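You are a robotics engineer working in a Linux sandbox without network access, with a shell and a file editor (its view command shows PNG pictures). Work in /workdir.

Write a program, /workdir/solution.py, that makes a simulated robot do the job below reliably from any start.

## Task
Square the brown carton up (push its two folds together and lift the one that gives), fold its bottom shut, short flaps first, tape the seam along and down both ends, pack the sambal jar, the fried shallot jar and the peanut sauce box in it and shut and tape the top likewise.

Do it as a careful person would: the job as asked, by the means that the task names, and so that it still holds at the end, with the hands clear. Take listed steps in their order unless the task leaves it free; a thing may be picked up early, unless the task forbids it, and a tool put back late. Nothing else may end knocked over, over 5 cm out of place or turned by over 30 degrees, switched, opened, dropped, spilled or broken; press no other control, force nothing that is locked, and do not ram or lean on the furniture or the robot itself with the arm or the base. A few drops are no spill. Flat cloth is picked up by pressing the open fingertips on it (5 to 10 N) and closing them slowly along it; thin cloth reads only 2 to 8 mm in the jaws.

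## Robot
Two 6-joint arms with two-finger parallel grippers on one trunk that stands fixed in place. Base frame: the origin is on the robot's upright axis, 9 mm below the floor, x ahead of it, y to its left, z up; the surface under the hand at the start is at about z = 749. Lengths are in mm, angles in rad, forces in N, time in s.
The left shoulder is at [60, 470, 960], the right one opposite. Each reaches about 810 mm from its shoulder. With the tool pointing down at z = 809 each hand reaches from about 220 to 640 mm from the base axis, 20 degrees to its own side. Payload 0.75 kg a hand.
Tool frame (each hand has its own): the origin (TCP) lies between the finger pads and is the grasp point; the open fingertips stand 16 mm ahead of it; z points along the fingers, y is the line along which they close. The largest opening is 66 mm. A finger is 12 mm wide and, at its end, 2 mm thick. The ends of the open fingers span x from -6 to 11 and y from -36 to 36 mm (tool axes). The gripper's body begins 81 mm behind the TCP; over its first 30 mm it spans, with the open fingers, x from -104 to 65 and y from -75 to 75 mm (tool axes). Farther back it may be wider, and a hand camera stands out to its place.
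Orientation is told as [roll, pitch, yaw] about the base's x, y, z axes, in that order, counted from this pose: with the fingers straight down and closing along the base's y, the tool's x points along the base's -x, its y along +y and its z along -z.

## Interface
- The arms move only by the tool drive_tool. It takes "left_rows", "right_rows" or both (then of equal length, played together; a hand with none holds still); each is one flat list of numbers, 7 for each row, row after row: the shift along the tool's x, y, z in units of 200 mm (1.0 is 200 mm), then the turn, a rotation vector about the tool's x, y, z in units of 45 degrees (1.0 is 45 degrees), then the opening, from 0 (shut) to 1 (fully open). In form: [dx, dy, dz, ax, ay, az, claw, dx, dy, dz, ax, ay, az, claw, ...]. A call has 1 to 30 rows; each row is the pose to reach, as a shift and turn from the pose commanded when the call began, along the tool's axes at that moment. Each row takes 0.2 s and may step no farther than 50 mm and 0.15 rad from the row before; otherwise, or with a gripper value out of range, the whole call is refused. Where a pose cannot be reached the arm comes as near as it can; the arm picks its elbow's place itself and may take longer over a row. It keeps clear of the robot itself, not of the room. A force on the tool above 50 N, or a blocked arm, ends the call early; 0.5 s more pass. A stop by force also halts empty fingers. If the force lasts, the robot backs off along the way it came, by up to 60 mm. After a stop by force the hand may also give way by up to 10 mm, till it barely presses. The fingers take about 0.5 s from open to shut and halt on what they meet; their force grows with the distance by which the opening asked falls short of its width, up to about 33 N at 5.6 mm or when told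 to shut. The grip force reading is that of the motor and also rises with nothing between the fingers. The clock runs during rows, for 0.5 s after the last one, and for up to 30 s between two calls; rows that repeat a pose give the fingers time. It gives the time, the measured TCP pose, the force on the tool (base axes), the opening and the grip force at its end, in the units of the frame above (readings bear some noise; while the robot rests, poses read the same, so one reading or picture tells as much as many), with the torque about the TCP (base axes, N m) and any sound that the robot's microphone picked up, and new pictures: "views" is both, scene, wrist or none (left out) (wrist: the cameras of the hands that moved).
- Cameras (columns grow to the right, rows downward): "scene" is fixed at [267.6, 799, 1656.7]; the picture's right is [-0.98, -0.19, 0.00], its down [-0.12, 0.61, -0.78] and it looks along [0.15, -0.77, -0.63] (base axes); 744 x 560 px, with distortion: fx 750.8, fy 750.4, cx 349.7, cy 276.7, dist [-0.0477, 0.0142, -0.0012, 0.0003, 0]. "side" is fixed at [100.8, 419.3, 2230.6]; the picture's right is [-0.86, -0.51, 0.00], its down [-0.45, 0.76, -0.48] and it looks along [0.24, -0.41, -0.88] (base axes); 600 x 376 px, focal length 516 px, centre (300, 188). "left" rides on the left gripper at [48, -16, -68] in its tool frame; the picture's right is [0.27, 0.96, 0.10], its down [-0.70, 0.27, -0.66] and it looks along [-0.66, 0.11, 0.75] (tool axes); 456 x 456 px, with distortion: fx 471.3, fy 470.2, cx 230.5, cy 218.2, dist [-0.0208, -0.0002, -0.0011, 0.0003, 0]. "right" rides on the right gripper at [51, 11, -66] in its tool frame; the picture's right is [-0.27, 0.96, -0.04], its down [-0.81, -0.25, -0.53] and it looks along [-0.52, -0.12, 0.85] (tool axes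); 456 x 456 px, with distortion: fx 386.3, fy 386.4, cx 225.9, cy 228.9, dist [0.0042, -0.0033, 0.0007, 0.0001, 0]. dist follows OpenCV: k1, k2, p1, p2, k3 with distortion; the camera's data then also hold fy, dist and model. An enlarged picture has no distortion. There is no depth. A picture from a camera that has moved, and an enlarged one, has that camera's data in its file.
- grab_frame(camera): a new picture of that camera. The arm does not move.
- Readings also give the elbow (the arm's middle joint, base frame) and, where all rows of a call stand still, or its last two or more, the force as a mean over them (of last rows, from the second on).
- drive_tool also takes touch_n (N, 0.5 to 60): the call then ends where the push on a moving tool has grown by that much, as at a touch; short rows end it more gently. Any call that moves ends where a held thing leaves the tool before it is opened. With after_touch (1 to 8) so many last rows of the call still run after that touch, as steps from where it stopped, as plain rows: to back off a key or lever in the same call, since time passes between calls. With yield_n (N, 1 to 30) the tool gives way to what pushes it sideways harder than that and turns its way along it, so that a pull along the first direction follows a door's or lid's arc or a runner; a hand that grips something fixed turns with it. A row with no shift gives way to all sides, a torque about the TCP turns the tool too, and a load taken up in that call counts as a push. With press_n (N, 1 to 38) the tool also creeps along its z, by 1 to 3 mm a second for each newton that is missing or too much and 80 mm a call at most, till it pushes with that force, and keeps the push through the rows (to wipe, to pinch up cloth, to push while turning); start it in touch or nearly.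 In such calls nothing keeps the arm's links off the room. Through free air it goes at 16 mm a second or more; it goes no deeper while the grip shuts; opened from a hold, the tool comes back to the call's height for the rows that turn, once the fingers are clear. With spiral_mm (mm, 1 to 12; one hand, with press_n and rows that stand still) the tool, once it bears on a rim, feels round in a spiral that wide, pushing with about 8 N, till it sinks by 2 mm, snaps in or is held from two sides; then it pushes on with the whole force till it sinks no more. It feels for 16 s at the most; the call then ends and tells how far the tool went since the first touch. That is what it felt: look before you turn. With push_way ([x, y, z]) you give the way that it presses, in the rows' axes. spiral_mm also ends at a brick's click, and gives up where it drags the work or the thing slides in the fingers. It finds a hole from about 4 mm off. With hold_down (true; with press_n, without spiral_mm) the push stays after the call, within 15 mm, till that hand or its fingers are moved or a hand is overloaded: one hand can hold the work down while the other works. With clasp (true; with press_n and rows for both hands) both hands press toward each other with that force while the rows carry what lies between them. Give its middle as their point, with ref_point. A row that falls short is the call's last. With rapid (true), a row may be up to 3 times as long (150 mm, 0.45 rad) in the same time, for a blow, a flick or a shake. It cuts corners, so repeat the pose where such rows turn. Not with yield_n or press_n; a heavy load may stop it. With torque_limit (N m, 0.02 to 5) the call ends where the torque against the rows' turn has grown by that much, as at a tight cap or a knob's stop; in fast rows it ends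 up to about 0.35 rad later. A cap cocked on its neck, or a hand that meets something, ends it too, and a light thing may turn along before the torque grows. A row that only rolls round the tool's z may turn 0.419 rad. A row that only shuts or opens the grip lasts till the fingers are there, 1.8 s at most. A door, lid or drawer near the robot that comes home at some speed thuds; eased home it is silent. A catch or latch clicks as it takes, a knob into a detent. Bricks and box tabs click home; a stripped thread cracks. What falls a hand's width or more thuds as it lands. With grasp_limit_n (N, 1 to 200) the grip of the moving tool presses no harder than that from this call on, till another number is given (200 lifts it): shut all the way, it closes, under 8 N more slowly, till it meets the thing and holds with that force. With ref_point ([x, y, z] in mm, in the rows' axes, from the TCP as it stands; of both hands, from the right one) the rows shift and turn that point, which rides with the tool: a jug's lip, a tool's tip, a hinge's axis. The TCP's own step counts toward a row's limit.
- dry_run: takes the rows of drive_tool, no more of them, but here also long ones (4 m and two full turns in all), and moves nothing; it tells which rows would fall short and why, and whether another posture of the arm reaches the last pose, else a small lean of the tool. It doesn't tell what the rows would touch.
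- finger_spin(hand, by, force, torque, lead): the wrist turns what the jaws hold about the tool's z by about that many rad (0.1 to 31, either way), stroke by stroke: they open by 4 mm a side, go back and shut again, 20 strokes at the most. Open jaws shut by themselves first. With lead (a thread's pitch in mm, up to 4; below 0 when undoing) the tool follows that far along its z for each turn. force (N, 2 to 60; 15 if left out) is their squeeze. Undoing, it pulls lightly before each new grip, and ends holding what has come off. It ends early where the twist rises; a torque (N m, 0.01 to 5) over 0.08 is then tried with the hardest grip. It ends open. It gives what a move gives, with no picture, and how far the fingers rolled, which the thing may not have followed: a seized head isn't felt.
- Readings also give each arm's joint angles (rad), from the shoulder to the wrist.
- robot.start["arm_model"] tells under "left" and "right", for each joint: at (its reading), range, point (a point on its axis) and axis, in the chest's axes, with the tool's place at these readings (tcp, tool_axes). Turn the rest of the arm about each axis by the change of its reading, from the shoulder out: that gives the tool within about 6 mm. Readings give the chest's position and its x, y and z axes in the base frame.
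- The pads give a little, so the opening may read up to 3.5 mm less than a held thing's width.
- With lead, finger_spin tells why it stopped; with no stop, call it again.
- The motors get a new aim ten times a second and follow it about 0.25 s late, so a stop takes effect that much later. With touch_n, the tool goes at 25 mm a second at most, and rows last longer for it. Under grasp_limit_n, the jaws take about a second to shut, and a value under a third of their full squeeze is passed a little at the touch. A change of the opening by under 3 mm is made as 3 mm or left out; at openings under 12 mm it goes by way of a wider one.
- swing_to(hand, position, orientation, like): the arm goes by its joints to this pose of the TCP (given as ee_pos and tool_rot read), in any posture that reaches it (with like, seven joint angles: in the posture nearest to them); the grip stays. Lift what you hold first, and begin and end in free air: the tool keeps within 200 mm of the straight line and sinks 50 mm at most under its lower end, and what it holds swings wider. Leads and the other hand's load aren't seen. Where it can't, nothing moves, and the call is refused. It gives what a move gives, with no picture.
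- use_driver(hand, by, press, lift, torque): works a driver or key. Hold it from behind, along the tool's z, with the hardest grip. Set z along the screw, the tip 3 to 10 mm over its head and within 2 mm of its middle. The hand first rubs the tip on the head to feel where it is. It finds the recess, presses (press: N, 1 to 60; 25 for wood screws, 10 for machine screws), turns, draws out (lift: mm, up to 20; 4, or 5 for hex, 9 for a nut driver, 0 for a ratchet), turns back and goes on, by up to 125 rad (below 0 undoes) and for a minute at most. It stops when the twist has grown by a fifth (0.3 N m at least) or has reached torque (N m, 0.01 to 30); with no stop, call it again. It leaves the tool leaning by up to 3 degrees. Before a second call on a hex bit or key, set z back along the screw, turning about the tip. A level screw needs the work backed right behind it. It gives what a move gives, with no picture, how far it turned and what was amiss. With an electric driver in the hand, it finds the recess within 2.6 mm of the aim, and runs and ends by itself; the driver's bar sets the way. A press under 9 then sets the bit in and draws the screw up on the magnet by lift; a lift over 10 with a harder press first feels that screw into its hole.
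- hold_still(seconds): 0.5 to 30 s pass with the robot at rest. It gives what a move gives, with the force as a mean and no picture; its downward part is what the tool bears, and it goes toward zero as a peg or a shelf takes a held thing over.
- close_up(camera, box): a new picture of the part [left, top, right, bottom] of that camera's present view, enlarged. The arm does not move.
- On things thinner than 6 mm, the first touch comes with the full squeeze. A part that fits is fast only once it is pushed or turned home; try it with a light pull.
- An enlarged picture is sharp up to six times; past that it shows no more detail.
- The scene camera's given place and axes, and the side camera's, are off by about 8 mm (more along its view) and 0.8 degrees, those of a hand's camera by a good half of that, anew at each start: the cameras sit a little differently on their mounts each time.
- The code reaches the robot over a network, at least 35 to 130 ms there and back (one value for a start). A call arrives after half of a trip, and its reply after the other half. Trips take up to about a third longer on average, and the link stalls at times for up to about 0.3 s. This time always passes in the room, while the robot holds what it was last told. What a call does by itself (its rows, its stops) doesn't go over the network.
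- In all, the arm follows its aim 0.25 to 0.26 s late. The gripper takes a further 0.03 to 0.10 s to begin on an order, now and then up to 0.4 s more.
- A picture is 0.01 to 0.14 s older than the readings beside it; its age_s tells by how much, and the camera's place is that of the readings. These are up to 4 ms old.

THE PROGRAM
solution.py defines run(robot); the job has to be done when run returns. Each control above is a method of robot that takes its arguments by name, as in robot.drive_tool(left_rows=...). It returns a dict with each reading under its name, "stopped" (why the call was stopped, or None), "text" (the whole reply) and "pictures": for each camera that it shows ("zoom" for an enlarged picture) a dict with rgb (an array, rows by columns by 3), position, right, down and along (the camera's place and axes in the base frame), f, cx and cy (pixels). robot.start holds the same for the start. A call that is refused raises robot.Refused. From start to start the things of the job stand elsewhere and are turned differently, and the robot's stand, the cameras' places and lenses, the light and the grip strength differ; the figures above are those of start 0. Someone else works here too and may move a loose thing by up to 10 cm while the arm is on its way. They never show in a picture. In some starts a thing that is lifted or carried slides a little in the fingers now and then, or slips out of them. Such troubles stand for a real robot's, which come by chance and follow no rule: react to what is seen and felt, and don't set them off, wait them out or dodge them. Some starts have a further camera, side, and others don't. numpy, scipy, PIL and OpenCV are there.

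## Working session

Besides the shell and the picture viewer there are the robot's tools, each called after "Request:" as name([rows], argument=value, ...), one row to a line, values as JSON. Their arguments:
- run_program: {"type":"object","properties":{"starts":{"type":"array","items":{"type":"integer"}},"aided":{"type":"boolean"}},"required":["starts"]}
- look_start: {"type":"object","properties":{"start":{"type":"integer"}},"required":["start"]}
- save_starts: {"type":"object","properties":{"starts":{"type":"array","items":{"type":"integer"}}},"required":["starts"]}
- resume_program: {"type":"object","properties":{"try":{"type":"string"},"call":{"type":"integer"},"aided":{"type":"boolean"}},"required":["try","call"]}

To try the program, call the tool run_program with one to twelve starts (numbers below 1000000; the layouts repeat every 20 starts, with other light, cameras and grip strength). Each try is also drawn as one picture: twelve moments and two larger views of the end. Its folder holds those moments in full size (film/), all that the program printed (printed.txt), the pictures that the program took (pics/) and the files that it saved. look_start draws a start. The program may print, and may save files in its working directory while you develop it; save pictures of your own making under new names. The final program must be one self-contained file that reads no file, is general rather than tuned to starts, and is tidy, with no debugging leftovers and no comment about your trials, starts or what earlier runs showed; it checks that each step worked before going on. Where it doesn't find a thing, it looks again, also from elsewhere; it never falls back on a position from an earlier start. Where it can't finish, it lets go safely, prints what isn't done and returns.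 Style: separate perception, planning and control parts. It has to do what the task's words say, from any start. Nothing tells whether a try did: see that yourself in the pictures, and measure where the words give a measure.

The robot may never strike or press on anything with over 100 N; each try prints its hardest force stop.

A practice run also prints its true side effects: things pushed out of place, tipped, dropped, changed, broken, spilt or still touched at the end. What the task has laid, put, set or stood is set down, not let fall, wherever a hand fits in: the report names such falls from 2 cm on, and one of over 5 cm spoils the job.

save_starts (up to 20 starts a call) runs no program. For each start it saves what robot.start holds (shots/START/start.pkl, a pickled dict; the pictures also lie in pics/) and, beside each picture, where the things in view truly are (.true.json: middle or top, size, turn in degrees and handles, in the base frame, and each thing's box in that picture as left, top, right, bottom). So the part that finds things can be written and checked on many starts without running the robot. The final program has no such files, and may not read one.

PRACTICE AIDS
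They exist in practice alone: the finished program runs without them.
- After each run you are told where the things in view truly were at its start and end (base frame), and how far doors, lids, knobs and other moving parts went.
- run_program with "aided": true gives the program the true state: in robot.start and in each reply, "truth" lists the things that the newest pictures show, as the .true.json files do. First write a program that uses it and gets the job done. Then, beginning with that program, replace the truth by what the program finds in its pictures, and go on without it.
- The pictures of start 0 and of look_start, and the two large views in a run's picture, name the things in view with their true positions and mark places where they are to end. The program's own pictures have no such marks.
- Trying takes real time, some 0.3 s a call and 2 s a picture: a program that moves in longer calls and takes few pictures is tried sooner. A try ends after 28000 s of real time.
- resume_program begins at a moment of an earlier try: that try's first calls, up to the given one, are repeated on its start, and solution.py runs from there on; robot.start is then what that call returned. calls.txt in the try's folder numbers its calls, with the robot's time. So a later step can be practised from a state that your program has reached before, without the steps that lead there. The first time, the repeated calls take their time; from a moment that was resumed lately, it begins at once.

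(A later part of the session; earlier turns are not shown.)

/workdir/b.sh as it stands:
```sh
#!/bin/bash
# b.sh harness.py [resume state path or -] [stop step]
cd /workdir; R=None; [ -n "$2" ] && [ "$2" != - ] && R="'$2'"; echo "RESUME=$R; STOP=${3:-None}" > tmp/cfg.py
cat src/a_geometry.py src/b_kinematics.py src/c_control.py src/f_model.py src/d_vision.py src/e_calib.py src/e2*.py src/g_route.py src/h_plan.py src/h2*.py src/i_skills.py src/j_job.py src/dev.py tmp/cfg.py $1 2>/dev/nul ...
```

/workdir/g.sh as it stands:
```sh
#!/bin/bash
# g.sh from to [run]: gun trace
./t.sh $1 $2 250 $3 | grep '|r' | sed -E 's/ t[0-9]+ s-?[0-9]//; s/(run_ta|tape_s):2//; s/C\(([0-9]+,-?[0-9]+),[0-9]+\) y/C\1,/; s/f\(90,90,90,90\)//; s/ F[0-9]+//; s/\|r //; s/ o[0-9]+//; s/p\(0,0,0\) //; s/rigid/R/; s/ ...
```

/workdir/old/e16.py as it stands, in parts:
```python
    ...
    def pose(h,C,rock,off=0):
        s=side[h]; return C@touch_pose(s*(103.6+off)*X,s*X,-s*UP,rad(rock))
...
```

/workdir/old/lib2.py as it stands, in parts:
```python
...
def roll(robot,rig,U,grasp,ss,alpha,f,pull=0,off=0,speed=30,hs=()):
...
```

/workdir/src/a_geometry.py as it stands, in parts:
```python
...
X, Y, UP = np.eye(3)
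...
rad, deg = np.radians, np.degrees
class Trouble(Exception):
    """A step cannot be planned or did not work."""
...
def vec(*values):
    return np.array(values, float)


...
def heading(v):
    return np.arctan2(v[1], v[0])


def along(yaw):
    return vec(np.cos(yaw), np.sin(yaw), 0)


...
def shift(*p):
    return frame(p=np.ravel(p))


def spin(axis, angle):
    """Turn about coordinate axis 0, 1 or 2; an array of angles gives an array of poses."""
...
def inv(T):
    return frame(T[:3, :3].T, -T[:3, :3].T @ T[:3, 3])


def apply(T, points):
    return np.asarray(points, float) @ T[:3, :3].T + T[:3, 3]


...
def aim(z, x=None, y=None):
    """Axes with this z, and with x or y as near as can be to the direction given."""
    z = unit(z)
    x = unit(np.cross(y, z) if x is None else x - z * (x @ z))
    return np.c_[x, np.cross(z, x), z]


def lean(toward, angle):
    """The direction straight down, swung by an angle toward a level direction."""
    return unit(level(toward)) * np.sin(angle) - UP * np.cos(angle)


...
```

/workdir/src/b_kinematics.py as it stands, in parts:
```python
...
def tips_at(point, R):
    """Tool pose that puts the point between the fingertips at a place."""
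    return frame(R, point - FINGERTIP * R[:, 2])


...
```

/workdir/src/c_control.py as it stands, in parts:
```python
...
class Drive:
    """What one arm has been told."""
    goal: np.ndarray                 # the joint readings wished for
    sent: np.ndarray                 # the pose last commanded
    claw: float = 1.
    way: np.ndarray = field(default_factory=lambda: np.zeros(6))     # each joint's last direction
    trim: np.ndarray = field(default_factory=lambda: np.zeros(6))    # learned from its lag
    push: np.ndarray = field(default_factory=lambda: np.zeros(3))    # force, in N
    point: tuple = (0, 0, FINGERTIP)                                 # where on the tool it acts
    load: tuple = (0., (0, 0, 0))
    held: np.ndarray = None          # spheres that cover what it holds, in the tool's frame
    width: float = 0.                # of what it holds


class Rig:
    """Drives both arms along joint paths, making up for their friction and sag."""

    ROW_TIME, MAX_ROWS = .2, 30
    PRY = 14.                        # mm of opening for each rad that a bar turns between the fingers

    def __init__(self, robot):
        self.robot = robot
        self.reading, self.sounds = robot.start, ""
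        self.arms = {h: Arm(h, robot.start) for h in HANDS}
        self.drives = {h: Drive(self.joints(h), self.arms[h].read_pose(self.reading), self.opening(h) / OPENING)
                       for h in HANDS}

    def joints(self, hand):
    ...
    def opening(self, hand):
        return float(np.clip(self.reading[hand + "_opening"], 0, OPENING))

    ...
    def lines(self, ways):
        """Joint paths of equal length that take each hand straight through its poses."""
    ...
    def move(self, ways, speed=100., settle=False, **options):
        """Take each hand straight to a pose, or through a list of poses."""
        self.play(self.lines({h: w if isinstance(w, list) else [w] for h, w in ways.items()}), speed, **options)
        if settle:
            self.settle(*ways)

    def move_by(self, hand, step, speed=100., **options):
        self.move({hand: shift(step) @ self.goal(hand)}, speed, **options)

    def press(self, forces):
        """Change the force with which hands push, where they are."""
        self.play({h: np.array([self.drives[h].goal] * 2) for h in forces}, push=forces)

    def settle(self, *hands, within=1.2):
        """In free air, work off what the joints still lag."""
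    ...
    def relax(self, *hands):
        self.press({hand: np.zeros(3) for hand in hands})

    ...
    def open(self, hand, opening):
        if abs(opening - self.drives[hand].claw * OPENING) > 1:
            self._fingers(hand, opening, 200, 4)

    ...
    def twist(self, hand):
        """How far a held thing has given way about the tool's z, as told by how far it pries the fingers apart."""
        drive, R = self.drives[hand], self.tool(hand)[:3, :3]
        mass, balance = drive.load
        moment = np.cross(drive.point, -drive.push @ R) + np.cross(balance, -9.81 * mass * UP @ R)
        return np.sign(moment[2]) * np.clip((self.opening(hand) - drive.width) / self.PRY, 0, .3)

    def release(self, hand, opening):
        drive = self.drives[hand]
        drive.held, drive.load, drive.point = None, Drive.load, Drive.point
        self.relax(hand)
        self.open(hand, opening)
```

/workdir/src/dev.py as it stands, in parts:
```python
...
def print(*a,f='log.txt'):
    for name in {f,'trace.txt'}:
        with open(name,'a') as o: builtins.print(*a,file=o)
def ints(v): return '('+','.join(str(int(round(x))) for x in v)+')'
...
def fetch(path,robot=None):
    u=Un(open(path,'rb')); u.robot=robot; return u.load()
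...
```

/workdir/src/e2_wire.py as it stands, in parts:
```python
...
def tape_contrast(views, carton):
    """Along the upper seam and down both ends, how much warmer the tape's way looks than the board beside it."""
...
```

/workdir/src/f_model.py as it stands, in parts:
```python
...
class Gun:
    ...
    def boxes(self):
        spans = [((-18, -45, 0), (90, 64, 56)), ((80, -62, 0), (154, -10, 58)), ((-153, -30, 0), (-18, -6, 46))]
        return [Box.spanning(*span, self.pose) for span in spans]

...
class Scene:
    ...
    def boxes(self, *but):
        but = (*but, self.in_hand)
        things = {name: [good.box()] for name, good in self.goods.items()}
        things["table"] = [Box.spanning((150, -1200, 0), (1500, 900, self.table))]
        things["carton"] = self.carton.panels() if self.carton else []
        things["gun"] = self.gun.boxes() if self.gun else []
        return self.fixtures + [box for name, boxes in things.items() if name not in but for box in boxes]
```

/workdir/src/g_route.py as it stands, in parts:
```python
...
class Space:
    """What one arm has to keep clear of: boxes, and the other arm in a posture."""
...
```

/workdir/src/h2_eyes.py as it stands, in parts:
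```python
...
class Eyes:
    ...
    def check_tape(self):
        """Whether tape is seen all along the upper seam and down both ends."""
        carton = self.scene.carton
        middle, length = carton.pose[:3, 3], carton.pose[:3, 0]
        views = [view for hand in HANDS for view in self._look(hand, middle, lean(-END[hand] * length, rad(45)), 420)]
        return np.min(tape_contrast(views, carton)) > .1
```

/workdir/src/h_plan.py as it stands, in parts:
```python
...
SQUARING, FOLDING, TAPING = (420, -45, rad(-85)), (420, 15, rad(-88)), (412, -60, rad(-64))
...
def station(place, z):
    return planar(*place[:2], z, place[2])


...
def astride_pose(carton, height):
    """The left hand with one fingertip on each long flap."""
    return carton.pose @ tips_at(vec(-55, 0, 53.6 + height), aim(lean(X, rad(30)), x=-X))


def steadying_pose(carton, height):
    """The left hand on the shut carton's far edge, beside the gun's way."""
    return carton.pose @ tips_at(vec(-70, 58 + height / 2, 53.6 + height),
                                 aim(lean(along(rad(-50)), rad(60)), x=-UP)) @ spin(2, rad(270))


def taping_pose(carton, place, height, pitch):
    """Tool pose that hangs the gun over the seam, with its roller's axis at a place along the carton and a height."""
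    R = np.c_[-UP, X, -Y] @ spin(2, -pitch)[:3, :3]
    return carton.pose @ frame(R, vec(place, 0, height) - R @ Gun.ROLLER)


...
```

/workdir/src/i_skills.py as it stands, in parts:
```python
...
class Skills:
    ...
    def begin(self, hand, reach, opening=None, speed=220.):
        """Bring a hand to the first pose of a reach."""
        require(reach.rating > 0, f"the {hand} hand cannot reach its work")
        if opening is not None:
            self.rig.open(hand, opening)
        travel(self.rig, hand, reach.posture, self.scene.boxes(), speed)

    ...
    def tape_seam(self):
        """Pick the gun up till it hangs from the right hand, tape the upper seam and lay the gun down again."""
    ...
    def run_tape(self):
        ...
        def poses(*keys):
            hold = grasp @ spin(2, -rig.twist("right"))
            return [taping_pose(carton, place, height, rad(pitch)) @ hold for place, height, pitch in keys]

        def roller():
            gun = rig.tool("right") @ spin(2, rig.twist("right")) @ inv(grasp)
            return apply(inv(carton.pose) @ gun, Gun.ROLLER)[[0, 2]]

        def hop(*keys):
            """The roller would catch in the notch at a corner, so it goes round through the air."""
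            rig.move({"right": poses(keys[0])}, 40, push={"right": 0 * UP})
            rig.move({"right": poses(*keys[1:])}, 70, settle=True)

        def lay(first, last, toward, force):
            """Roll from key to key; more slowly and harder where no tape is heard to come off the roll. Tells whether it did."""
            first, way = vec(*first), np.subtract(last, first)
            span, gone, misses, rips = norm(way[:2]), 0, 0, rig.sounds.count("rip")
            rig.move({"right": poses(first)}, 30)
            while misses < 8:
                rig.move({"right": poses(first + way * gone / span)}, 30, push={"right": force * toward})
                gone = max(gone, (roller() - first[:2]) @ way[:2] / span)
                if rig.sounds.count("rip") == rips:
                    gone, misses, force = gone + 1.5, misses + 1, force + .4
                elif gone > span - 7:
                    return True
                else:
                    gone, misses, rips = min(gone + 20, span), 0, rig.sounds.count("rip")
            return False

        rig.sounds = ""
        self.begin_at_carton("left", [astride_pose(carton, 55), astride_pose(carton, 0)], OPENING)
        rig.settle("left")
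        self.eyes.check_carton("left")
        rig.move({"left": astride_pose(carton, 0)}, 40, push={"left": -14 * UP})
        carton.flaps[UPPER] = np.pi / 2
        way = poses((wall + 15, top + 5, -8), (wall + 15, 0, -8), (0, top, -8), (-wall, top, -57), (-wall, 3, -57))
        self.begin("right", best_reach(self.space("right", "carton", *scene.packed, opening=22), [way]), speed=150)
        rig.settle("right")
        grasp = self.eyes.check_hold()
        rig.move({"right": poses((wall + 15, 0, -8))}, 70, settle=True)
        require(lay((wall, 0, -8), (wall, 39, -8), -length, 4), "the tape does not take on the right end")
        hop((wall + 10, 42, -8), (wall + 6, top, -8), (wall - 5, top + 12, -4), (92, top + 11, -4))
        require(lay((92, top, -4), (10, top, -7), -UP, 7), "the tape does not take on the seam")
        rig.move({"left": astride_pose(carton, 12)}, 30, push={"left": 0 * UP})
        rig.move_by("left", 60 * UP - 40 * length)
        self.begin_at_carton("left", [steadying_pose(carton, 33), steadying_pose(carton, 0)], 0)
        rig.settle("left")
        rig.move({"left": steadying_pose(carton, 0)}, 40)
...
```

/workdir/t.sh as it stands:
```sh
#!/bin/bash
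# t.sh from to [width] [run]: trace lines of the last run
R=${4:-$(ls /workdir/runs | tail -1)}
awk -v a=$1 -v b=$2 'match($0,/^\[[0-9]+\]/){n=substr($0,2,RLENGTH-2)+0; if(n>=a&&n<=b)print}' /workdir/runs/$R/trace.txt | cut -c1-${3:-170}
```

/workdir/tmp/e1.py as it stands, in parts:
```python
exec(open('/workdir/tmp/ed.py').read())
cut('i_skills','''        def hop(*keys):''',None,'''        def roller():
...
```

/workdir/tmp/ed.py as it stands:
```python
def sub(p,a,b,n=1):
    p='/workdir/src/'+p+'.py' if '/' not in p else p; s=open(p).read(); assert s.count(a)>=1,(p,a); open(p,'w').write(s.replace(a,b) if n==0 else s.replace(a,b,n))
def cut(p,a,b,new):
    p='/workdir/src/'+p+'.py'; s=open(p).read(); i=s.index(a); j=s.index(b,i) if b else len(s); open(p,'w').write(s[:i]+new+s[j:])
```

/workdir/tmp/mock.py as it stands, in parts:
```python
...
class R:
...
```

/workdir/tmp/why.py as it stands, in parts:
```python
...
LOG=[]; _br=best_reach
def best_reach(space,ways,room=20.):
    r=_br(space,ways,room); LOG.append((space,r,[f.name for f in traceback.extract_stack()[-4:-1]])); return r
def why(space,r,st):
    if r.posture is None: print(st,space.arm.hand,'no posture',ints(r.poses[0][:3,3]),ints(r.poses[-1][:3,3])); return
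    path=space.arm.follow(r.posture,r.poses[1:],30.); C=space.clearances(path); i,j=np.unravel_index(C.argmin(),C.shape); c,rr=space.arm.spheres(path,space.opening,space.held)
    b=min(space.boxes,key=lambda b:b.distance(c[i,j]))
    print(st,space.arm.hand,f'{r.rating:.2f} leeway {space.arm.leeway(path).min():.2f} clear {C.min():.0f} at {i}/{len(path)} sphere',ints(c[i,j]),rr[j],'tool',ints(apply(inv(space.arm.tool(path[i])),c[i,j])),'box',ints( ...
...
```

```bash
cd /workdir && for r in 057_start9 058_start9 059_start9; do ./g.sh 283 999 $r | grep -E "T\(-1[0-9][0-9]," | grep " p(" | cut -d' ' -f1,3- | cut -c1-100| head -12; echo; done | head -34
```

```text
[386] C407,-61,-64  e(12,-6,2) p(2,-4,0) tw-6 R(-104,11,42) T(-116,14,25) tw(-7,2) 
[387] C407,-61,-64  e(24,-13,4) p(2,-4,0) tw-6 R(-102,16,33) T(-117,18,16) tw(-7,1) 
[388] C407,-61,-64  e(25,-13,-1) p(2,-4,0) tw-6 R(-102,17,26) T(-117,18,9) tw(-7,1) 
[389] C407,-61,-64  e(25,-12,-1) p(2,-5,0) tw-6 R(-102,17,32) T(-117,20,14) tw(-7,2) 
[390] C407,-61,-64  e(26,-13,-1) p(2,-5,0) tw-6 R(-101,17,25) T(-117,19,7) tw(-7,2) 
[391] C407,-61,-64  e(26,-13,-1) p(3,-5,0) tw-6 R(-101,17,33) T(-117,20,15) tw(-8,2) 
[392] C407,-61,-64  e(26,-13,-1) p(3,-6,0) tw-7 R(-100,17,23) T(-116,20,5) tw(-8,2) 
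[393] C407,-61,-64  e(29,-14,-2) p(3,-6,0) tw-7 R(-100,18,28) T(-117,21,10) tw(-8,2) 
[394] C407,-61,-64  e(30,-15,-1) p(3,-6,0) tw-8 R(-98,18,10) T(-117,21,-10) tw(-9,2) 
[395] C407,-61,-64  e(32,-16,-3) p(3,-6,0) tw-8 R(-98,19,6) T(-117,23,-14) tw(-9,2) 
[396] C407,-61,-64  e(31,-16,-3) p(3,-6,0) tw-8 R(-98,19,4) T(-116,23,-15) tw(-8,2) 
[397] C407,-61,-64  e(33,-17,-1) p(3,-6,0) tw-8 R(-98,20,10) T(-117,22,-10) tw(-9,1) 

[368] C408,-61,-64  e(10,-5,0) p(2,-4,0) tw5 R(-105,5,42) T(-117,4,28) tw(-6,1) 
[369] C408,-61,-64  e(10,-5,2) p(2,-4,0) tw11 R(-94,4,56) T(-118,3,26) tw(-12,0) rip
[370] C408,-61,-64  e(10,-5,-3) p(2,-4,0) tw17 R(-84,4,50) T(-117,6,4) tw(-18,1) rip
[371] C416,-64,-60  e(5,-2,-1) p(2,-4,0) tw17 R(-86,3,49) T(-118,6,-4) tw(-20,1) 
[372] C416,-64,-60  e(5,-2,-1) p(2,-4,0) tw17 R(-85,3,50) T(-118,6,-4) tw(-20,1) 
[373] C416,-64,-60  e(5,-3,-1) p(2,-5,0) tw17 R(-84,2,48) T(-118,7,-8) tw(-20,1) 
[374] C426,-65,-54  e(9,-6,-4) p(2,-5,0) tw17 R(-86,1,51) T(-117,8,-3) tw(-20,1) 
[375] C426,-66,-54  e(8,-5,-1) p(3,-5,0) tw17 R(-87,2,48) T(-119,9,-9) tw(-21,1) 
[376] C426,-66,-54  e(9,-6,-2) p(3,-6,0) tw17 R(-86,2,55) T(-119,8,0) tw(-20,1) 
[377] C426,-66,-54  e(9,-5,-3) p(3,-6,0) tw17 R(-86,3,44) T(-120,9,-13) tw(-21,0) 
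[378] C426,-66,-54  e(10,-7,-2) p(3,-6,0) tw17 R(-86,2,50) T(-118,8,-5) tw(-20,1) 
[379] C426,-66,-54  e(10,-6,-3) p(2,-4,0) tw17 R(-78,2,47) T(-120,10,-5) tw(-21,1) snap
```

```bash
cd /workdir && f() { ./t.sh $1 $2 250 $3 | sed -E 's/ t[0-9]+ s-?[0-9]//; s/(run_ta|tape_s):2//; s/C\(([0-9]+,-?[0-9]+),[0-9]+\) y/C\1,/; s/f\(90,90,90,90\)//; s/ F[0-9]+//;  s/p\(0,0,0\) //; s/rigid/R/; s/true/T/' | cut -c1-130; }; f 440 457 062_start25; echo; f 428 470 062_start34 | grep -E " p\(|\|l" | head -24
```

```text
[440] 547 C414,-59,-64  |r e(-4,5,-5) p(-3,6,0) o26 tw-17 R(61,-12,11) T(114,-5,1) tw(16,0) rip
[441] 547 C414,-59,-64  |r e(-4,6,-7) p(-3,6,0) o28 tw-17 R(50,-13,33) T(116,-6,18) tw(20,0) rip
[442] 547 C414,-59,-64  |r e(-5,7,-6) p(-3,6,0) o28 tw-17 R(48,-14,44) T(112,-6,29) tw(20,0) 
[443] 547 C414,-59,-64  |r e(-5,6,-6) p(-3,6,0) o28 tw-17 R(48,-14,46) T(114,-4,31) tw(20,1) 
[444] 547 C414,-59,-64  |r e(-5,7,-6) p(-3,6,0) o28 tw-17 R(48,-13,47) T(114,-6,32) tw(20,0) rip
[445] 548 C414,-59,-64  |r e(2,-2,-3) o25 tw15 R(74,-8,49) T(115,-1,35) tw(12,0) 
[446] 548 C414,-59,-64  |r e(1,0,-3) o22 tw0 R(138,-10,70) T(140,-5,56) tw(-1,-1) 
[447] 548 C414,-59,-64  |r e(-1,1,0) o22 tw0 R(137,-11,74) T(140,-4,60) tw(-1,0) 
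[448] 549 C414,-59,-64  |r e(5,-6,9) o22 tw0 R(103,-2,70) T(107,3,56) tw(0,-1) rip
[449] 549 C414,-59,-64  |r e(7,-7,6) p(0,0,-7) o22 tw1 R(106,-3,67) T(111,3,53) tw(1,0) 
[450] 549 C414,-59,-64  |r e(9,-12,-18) p(0,0,-7) o23 tw5 R(95,-14,44) T(115,-9,30) tw(5,0) rip
[451] 549 C414,-59,-64  |r e(10,-14,-19) p(0,0,-7) o23 tw6 R(88,-15,43) T(115,-9,31) tw(6,0) rip
[452] 549 C414,-59,-64  |r e(12,-16,-19) p(0,0,-7) o24 tw9 R(77,-14,43) T(117,-7,34) tw(10,0) 
[453] 549 C414,-59,-64  |r e(9,-11,-19) p(0,0,-7) o24 tw-9 R(76,-14,44) T(113,-7,35) tw(9,1) 
[454] 549 C414,-59,-64  |r e(14,-15,-21) p(0,0,-8) o29 tw17 R(33,-10,42) T(114,-3,29) tw(22,1) rip
[455] 550 C319,131,-63  |l e(-1,-3,0) o66 R(212,-23,43) T(202,-10,21) tw(-3,2) snap
[456] 551 C319,131,-63  |l e(-1,-2,2) o66 R(212,-23,43) T(202,-10,21) tw(-3,2) 
[457] 552 C319,131,-63  |l e(-1,-1,1) o0 R(212,-23,43) T(202,-10,21) tw(-3,2) 

[434] 547 C419,-66,-61  |r e(-3,3,-1) p(-2,4,0) o22 tw-2 R(105,-7,-2) T(114,0,-1) tw(2,2) 
[435] 547 C419,-66,-61  |r e(-3,5,-2) p(-2,4,0) o23 tw-7 R(93,-8,-2) T(114,1,-2) tw(6,2) 
[436] 547 C419,-66,-61  |r e(-4,4,-2) p(-2,4,0) o24 tw-10 R(80,-9,2) T(115,-2,0) tw(10,2) 
[437] 547 C419,-66,-61  |r e(-4,5,-2) p(-2,5,0) o26 tw-16 R(67,-9,6) T(115,-2,0) tw(14,2) 
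[438] 547 C419,-66,-61  |r e(-4,4,-3) p(-3,5,0) o28 tw-17 R(51,-9,12) T(116,-4,0) tw(20,1) 
[439] 547 C419,-66,-61  |r e(-4,5,-3) p(-3,5,0) o28 tw-17 R(47,-10,14) T(115,-3,0) tw(21,2) 
[440] 547 C419,-66,-61  |r e(-4,5,-5) p(-3,6,0) o28 tw-17 R(46,-10,15) T(115,-4,0) tw(21,1) 
[441] 547 C419,-66,-61  |r e(-4,6,-5) p(-3,6,0) o28 tw-17 R(45,-10,15) T(115,-2,1) tw(21,2) rip
[442] 547 C419,-66,-61  |r e(-5,6,-6) p(-3,6,0) o29 tw-17 R(44,-11,35) T(114,-3,21) tw(22,2) rip
[443] 547 C419,-66,-61  |r e(-5,7,-6) p(-3,6,0) o29 tw-17 R(43,-10,43) T(114,-3,29) tw(22,2) 
[444] 547 C419,-66,-61  |r e(-6,7,-6) p(-3,6,0) o29 tw-17 R(43,-12,45) T(115,-5,31) tw(22,2) rip
[450] 549 C419,-67,-61  |r e(7,-8,-14) p(0,0,-7) o22 tw2 R(105,-9,46) T(116,-3,37) tw(2,2) 
[451] 549 C419,-67,-61  |r e(9,-11,-19) p(0,0,-7) o23 tw6 R(91,-11,41) T(115,-4,34) tw(6,2) rip
[452] 549 C419,-67,-61  |r e(10,-12,-20) p(0,0,-7) o24 tw8 R(85,-12,41) T(114,-6,35) tw(8,2) 
[453] 549 C419,-67,-61  |r e(8,-8,-20) p(0,0,-7) o24 tw8 R(84,-12,41) T(115,-6,36) tw(8,1) 
[454] 549 C419,-67,-61  |r e(8,-10,-21) p(0,0,-8) o24 tw8 R(84,-12,41) T(114,-5,35) tw(8,2) 
[455] 549 C419,-67,-61  |r e(9,-11,-22) p(0,0,-8) o24 tw8 R(84,-12,40) T(115,-6,35) tw(8,2) 
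[456] 549 C419,-67,-61  |r e(11,-12,-22) p(0,0,-9) o24 tw8 R(84,-12,39) T(115,-3,34) tw(8,2) 
[457] 549 C419,-67,-61  |r e(11,-12,-23) p(0,0,-9) o24 tw-8 R(83,-12,38) T(115,-5,33) tw(8,2) 
[458] 549 C419,-67,-61  |r e(13,-13,-24) p(0,0,-9) o28 tw17 R(43,-10,38) T(115,-2,29) tw(20,3) rip
[459] 550 C312,127,-55  |l e(-1,0,0) o66 R(230,-44,39) T(222,-31,25) tw(-3,3) snap
[460] 551 C312,127,-55  |l e(0,-1,0) o66 R(230,-44,39) T(222,-31,25) tw(-3,3) 
[461] 552 C312,127,-55  |l e(0,2,-1) o0 R(230,-44,39) T(222,-31,25) tw(-3,3) 
[462] 552 C312,127,-55  |l e(0,0,0) o0 R(230,-44,39) T(222,-31,25) tw(-3,3) 
```

```bash
cd /workdir; cat > tmp/e.py <<'EOF'
exec(open('/workdir/tmp/ed.py').read())
sub('c_control','    PRY = 14.                        # mm of opening for each rad that a bar turns between the fingers\n','    PRY = (0, 3.5, 6.5, 12), rad([0, 14, 21, 28])      # how far the fingers part as a bar turns between them\n')
sub('c_control','    width: float = 0.                # of what it holds\n','    width: float = 0.                # of what it holds\n    twist: float = 0.\n')
cut('c_control','        mass, balance = drive.load\n        moment','    def release','''        mass, balance = drive.load
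        pushed, weighed = np.cross(drive.point, -drive.push @ R)[2], np.cross(balance, -9.81 * mass * UP @ R)[2]
        way = pushed if abs(pushed) > 300 else drive.twist if abs(drive.twist) > .04 else pushed + weighed
        drive.twist = np.sign(way) * np.interp(self.opening(hand) - drive.width, *self.PRY)
        return drive.twist

''')
sub('i_skills','''            rig.move({"right": poses(keys[0])}, 40, push={"right": 0 * UP})
            rig.move({"right": poses(*keys[1:])}, 70, settle=True)
''','''            let_up(keys[0])
            rig.move({"right": poses(*keys[1:])}, 70, settle=True)
''')
sub('i_skills','''        def hop(*keys):''','''        def let_up(key):
            """Take the roller off the carton, as far as the gun springs back in the fingers."""
            for _ in range(6):
                twist = rig.twist("right")
                rig.move({"right": poses(key)}, 40, push={"right": 0 * UP})
                if abs(rig.twist("right") - twist) < rad(1):
                    break

        def hop(*keys):''')
cut('i_skills','            while misses < 8:','            return False\n\n        rig.sounds','''            while misses < 9:
                rig.move({"right": poses(first + way * gone / span)}, 30, push={"right": force * toward})
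                reached = max(gone, (roller() - first[:2]) @ way[:2] / span)
                if rig.sounds.count("rip") == rips:
                    gone, misses, force = gone + 1, misses + 1, force + .6
                elif reached > span - 7:
                    return
                else:
                    gone, misses, rips = min(reached + 20, span), 0, rig.sounds.count("rip")
''')
sub('i_skills','''            return False

        rig.sounds''','''            let_up(first + way * gone / span - 12 * vec(toward @ length, toward[2], 0))
            raise Trouble("the tape does not take")

        rig.sounds''')
sub('i_skills',' off the roll. Tells whether it did."""',' off the roll."""')
cut('i_skills','        rig.move({"right": poses((wall + 15, 0, -8))}, 70, settle=True)',None,'''        rig.move({"right": poses((wall + 15, 2, -8))}, 70, settle=True)
        lay((wall, 2, -8), (wall, 40, -8), -length, 4.5)
        hop((wall + 12, 42, -8), (wall + 6, top, -8), (wall - 5, top + 12, -4), (92, top + 11, -4))
        lay((92, top, -4), (10, top, -7), -UP, 7)
        rig.move({"left": astride_pose(carton, 12)}, 30, push={"left": 0 * UP})
        rig.move_by("left", 60 * UP - 40 * length)
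        at_left_end = rig.lines({"right": way[-2:-1]})["right"][-1]
        steadying = plan_steadying(Space(rig, "left", scene.boxes("carton", *scene.packed), at_left_end, 0), carton)
        self.begin("left", steadying, 0)
        rig.settle("left")
        rig.move({"left": steadying.poses[1]}, 40)
        rig.press({"left": -15 * UP})
        lay((-10, top, -7), (-96, top, -10), -UP, 7)
        hop((-94, top + 13, -10), (-105, top + 15, -55), (-wall - 10, top + 6, -57), (-wall - 10, 45, -57))
        lay((-wall, 45, -57), (-wall, 2, -57), length, 4)
        whole, height = "snap" not in rig.sounds, roller()[1]
        for step, pitch in enumerate((-48, -41, -34, -27, -20)):
            rig.move({"right": poses((-wall, height - step, pitch))}, 30, push={"right": 4 * length})
            if rig.sounds.endswith("snap"):
                break
        let_up((-wall - 16, height, -30))
        rig.move({"right": poses((-wall - 36, 130, -25))})
        rig.relax("left")
        rig.move({"left": [steadying.poses[0], shift(35 * UP) @ steadying.poses[0]]})
        return whole
''')
cut('h_plan','def steadying_pose(','def taping_pose','''def plan_steadying(space, carton):
    """The left hand's way down to the shut carton's far edge, beside the gun's way; the nearer its middle, the less it can turn."""
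    ways = [[carton.pose @ tips_at(vec(place, 56 + height / 2, 53.6 + height), aim(lean(along(toward), rad(60)), x=-UP)) @ spin(2, rad(270))
             for height in (33, 0)] for place in (-10, -30, -50, -70) for toward in rad([-50, -42])]
    return best_reach(space, ways, 10)


''')
sub('h2_eyes','np.min(tape_contrast(views, carton)) > .1','np.min(tape_contrast(views, carton)) > .2')
EOF
python3 tmp/e.py; ./b.sh exp/real.py; cat > tmp/f5.py <<'EOF'
import sys; sys.argv=sys.argv[:1]; exec(open('/workdir/tmp/why.py').read())
rs=np.random.default_rng(0)
for k in range(8):
    j=fetch('/workdir/runs/'+('062_start29/state617.pkl' if k%2 else '062_start34/state270.pkl'),R())[0]; c=j.scene.carton; d=rs.uniform(-1,1,3)*(k>1)
    c.pose=shift(10*d[0],10*d[1],0)@station(TAPING,c.pose[2,3])@spin(2,rad(4*d[2])); LOG.clear()
    try: j.skills.tape_seam(); m='ok'
    except Trouble as e: m=str(e)
    s,r,st=LOG[-1]; P=inv(c.pose)@r.poses[1]; print(ints(d*(10,10,4)),m,round(r.rating,2),ints(apply(P,16*UP)),round(deg(heading(P[:,2]))))
    if m!='ok' or r.rating<1: why(*LOG[-1])
EOF
python3 tmp/f5.py | sed 's/np.float64//g' | cut -c1-200; ./t.sh 240 247 170 062_start34 | tail -3;  sed -n '/^def surest/,/^def find_roller/p' src/e2_wire.py
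```

```text
(0,0,0) ok 0.57 (-70,56,54) -42
['tape_seam', 'run_tape', 'plan_steadying'] left 0.57 leeway 0.56 clear 6 at 2/3 sphere (293,321,1141) 52.0 tool (214,-73,-308) box (-109,0,419) (291,700,419) 270
(0,0,0) ok 1 (-70,56,54) -50
(2,5,0) ok 0.55 (-70,56,54) -42
['tape_seam', 'run_tape', 'plan_steadying'] left 0.55 leeway 0.56 clear 5 at 2/3 sphere (293,324,1142) 52.0 tool (214,-74,-308) box (-109,0,419) (291,700,419) 272
(9,6,-4) the left hand cannot reach its work -0.18 (-70,56,54) -42
['tape_seam', 'run_tape', 'plan_steadying'] left -0.18 leeway 0.27 clear -3 at 2/3 sphere (327,315,1083) 52.0 tool (209,-95,-299) box (-109,0,419) (291,700,419) 233
(7,-9,2) ok 1 (-70,56,54) -50
(-6,7,0) ok 1 (-50,56,54) -50
(-4,-2,-4) the left hand cannot reach its work -0.74 (-70,56,54) -42
['tape_seam', 'run_tape', 'plan_steadying'] left -0.74 leeway 0.23 clear -11 at 2/3 sphere (302,316,1131) 52.0 tool (222,-71,-291) box (-109,0,419) (291,700,419) 265
(-8,3,1) ok 1 (-50,56,54) -50
[245] fold_f:2417 C(419,13,862) y-88 t0 s1 f(90,61,90,90) |l e(-6,-4,0) p(1,0,-15) o0 |r e(2,0,7) p(-1,0,-4) o0 
[246] fold_f:2417 C(419,13,862) y-88 t0 s1 f(90,84,90,90) |l e(-6,-4,0) p(0,0,-15) o0 |r e(0,0,1) p(0,0,-4) o0 
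[247] fold_f:2417 C(419,13,862) y-88 t0 s1 f(90,90,90,90) |l e(-6,-4,0) p(0,0,-11) o0 |r e(0,0,-5) p(0,0,-11) o0 
def surest(sight, things, enough):
    """The thing that agrees best with the views, or None if it does not agree well enough."""
    score, thing = max(((sight.agreement(thing), thing) for thing in things), key=lambda pair: pair[0], default=(0, None))
    return thing if score > enough else None


def redness(views, jar):
    lid = apply(jar.pose, jar.size[2] * UP)
    return np.median([sample(view.tones(2), view.project(lid))[1] for view in views if view.shows(lid)] or [0])


def fit_good(sight, good, doubt=3.):
    """A good fitted to the views, with some doubt (mm) about its size."""
    def make(v):
        wider = good.size * [1, 1, 0] * v[3] / good.size[1]
        return replace(moved(good, v[0], v[1], 0 if good.round else v[2]), size=good.size + wider + v[4] * UP)
    return sight.fit(make, vec(10, 10, .2, doubt, doubt), (4, 3, 2, 2))


def find_jars(views, place, half):
    """Jars within some half widths of a place on the table, the surest first."""
    sight, found = Sight(views, place), []
    for height in (70, 75, 80):
        jar = Good("jar", shift(place), vec(54, 54, height), True)
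        found += [fit_good(sight, there) for there in sight.candidates(jar, half, [0], 2.6, 4)]
    jars = []
    for score, jar in sorted(((sight.agreement(jar), jar) for jar in found), key=lambda pair: -pair[0]):
        if score > .58 and all(gap(jar.pose, other.pose)[0] > 45 for other in jars):
            jars.append(jar)
    return jars


def find_box(views, place, half):
    """The green box within some half widths of a place on the table, or None."""
    plan, green = Plan(place + 25 * UP, half, 5.), 0
    for view in views:
        _, red, yellow = np.moveaxis(view.tones(1), -1, 0)
        mask = np.float32((red < -.25) & (yellow > 0) & (view.room > 0))
        green = green + np.sqrt(cv2.GaussianBlur(plan.draw(view, mask), (0, 0), 5))
    place = plan.points.reshape(-1, 3)[np.argmax(green)] - 25 * UP
    sight, found = Sight(views, place), []
    box = Good(BOX, shift(place), vec(85, 50, 40), False)
    for rough in sight.candidates(box, (36, 36), rad(np.arange(0, 180, 6)), 3, 2):
        for wider, higher in itertools.product((.94, 1, 1.06), (.95, 1.05)):
            sized = replace(rough, size=box.size * [wider, wider, higher])
            found.append(fit_good(sight, sight.candidates(sized, (12, 12), rad([-3, 0, 3]), 2, 1)[0]))
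    return surest(sight, found, .6)


def fit_gun(sight, gun):
    return sight.fit(lambda v: moved(gun, *v), vec(10, 10, .1))


def find_gun(views, place, half):
    """The tape gun, found by its roll within some half widths of a place on the table, or None."""
    plan = Plan(place + 55 * UP, half, 3.)
    rims = np.concatenate([ring_edges(np.eye(4), 0, radius, 48) for radius in (37, Gun.ROLL_RADIUS)])
    _, roll, _ = plan.match(sum(plan.edge_field(view, 3) for view in views), edge_pattern(rims[:, 0], rims[:, 1]), [0])
    sight = Sight(views, roll[:3, 3])
    guns = [Gun(roll @ spin(2, yaw) @ shift(-Gun.ROLL - 55 * UP)) for yaw in rad(np.arange(0, 360, 2))]
    return surest(sight, [fit_gun(sight, max(guns, key=lambda gun: sight.likeness(gun, 3)))], .65)


def find_roller(view, gun):
```

```bash
cd /workdir && cat b.sh && wc -l src/*
```

```text
#!/bin/bash
# b.sh harness.py [resume state path or -] [stop step]
cd /workdir; R=None; [ -n "$2" ] && [ "$2" != - ] && R="'$2'"; echo "RESUME=$R; STOP=${3:-None}" > tmp/cfg.py
cat src/a_geometry.py src/b_kinematics.py src/c_control.py src/f_model.py src/d_vision.py src/e_calib.py src/e2*.py src/g_route.py src/h_plan.py src/h2*.py src/i_skills.py src/j_job.py src/dev.py tmp/cfg.py $1 2>/dev/null > solution.py; python3 -m py_compile solution.py
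   168 src/a_geometry.py
   183 src/b_kinematics.py
   244 src/c_control.py
   247 src/d_vision.py
    91 src/dev.py
   287 src/e2_wire.py
    86 src/e2x_table.py
   114 src/e_calib.py
   145 src/f_model.py
   176 src/g_route.py
   189 src/h2_eyes.py
   335 src/h_plan.py
   409 src/i_skills.py
   170 src/j_job.py
  2844 total
```

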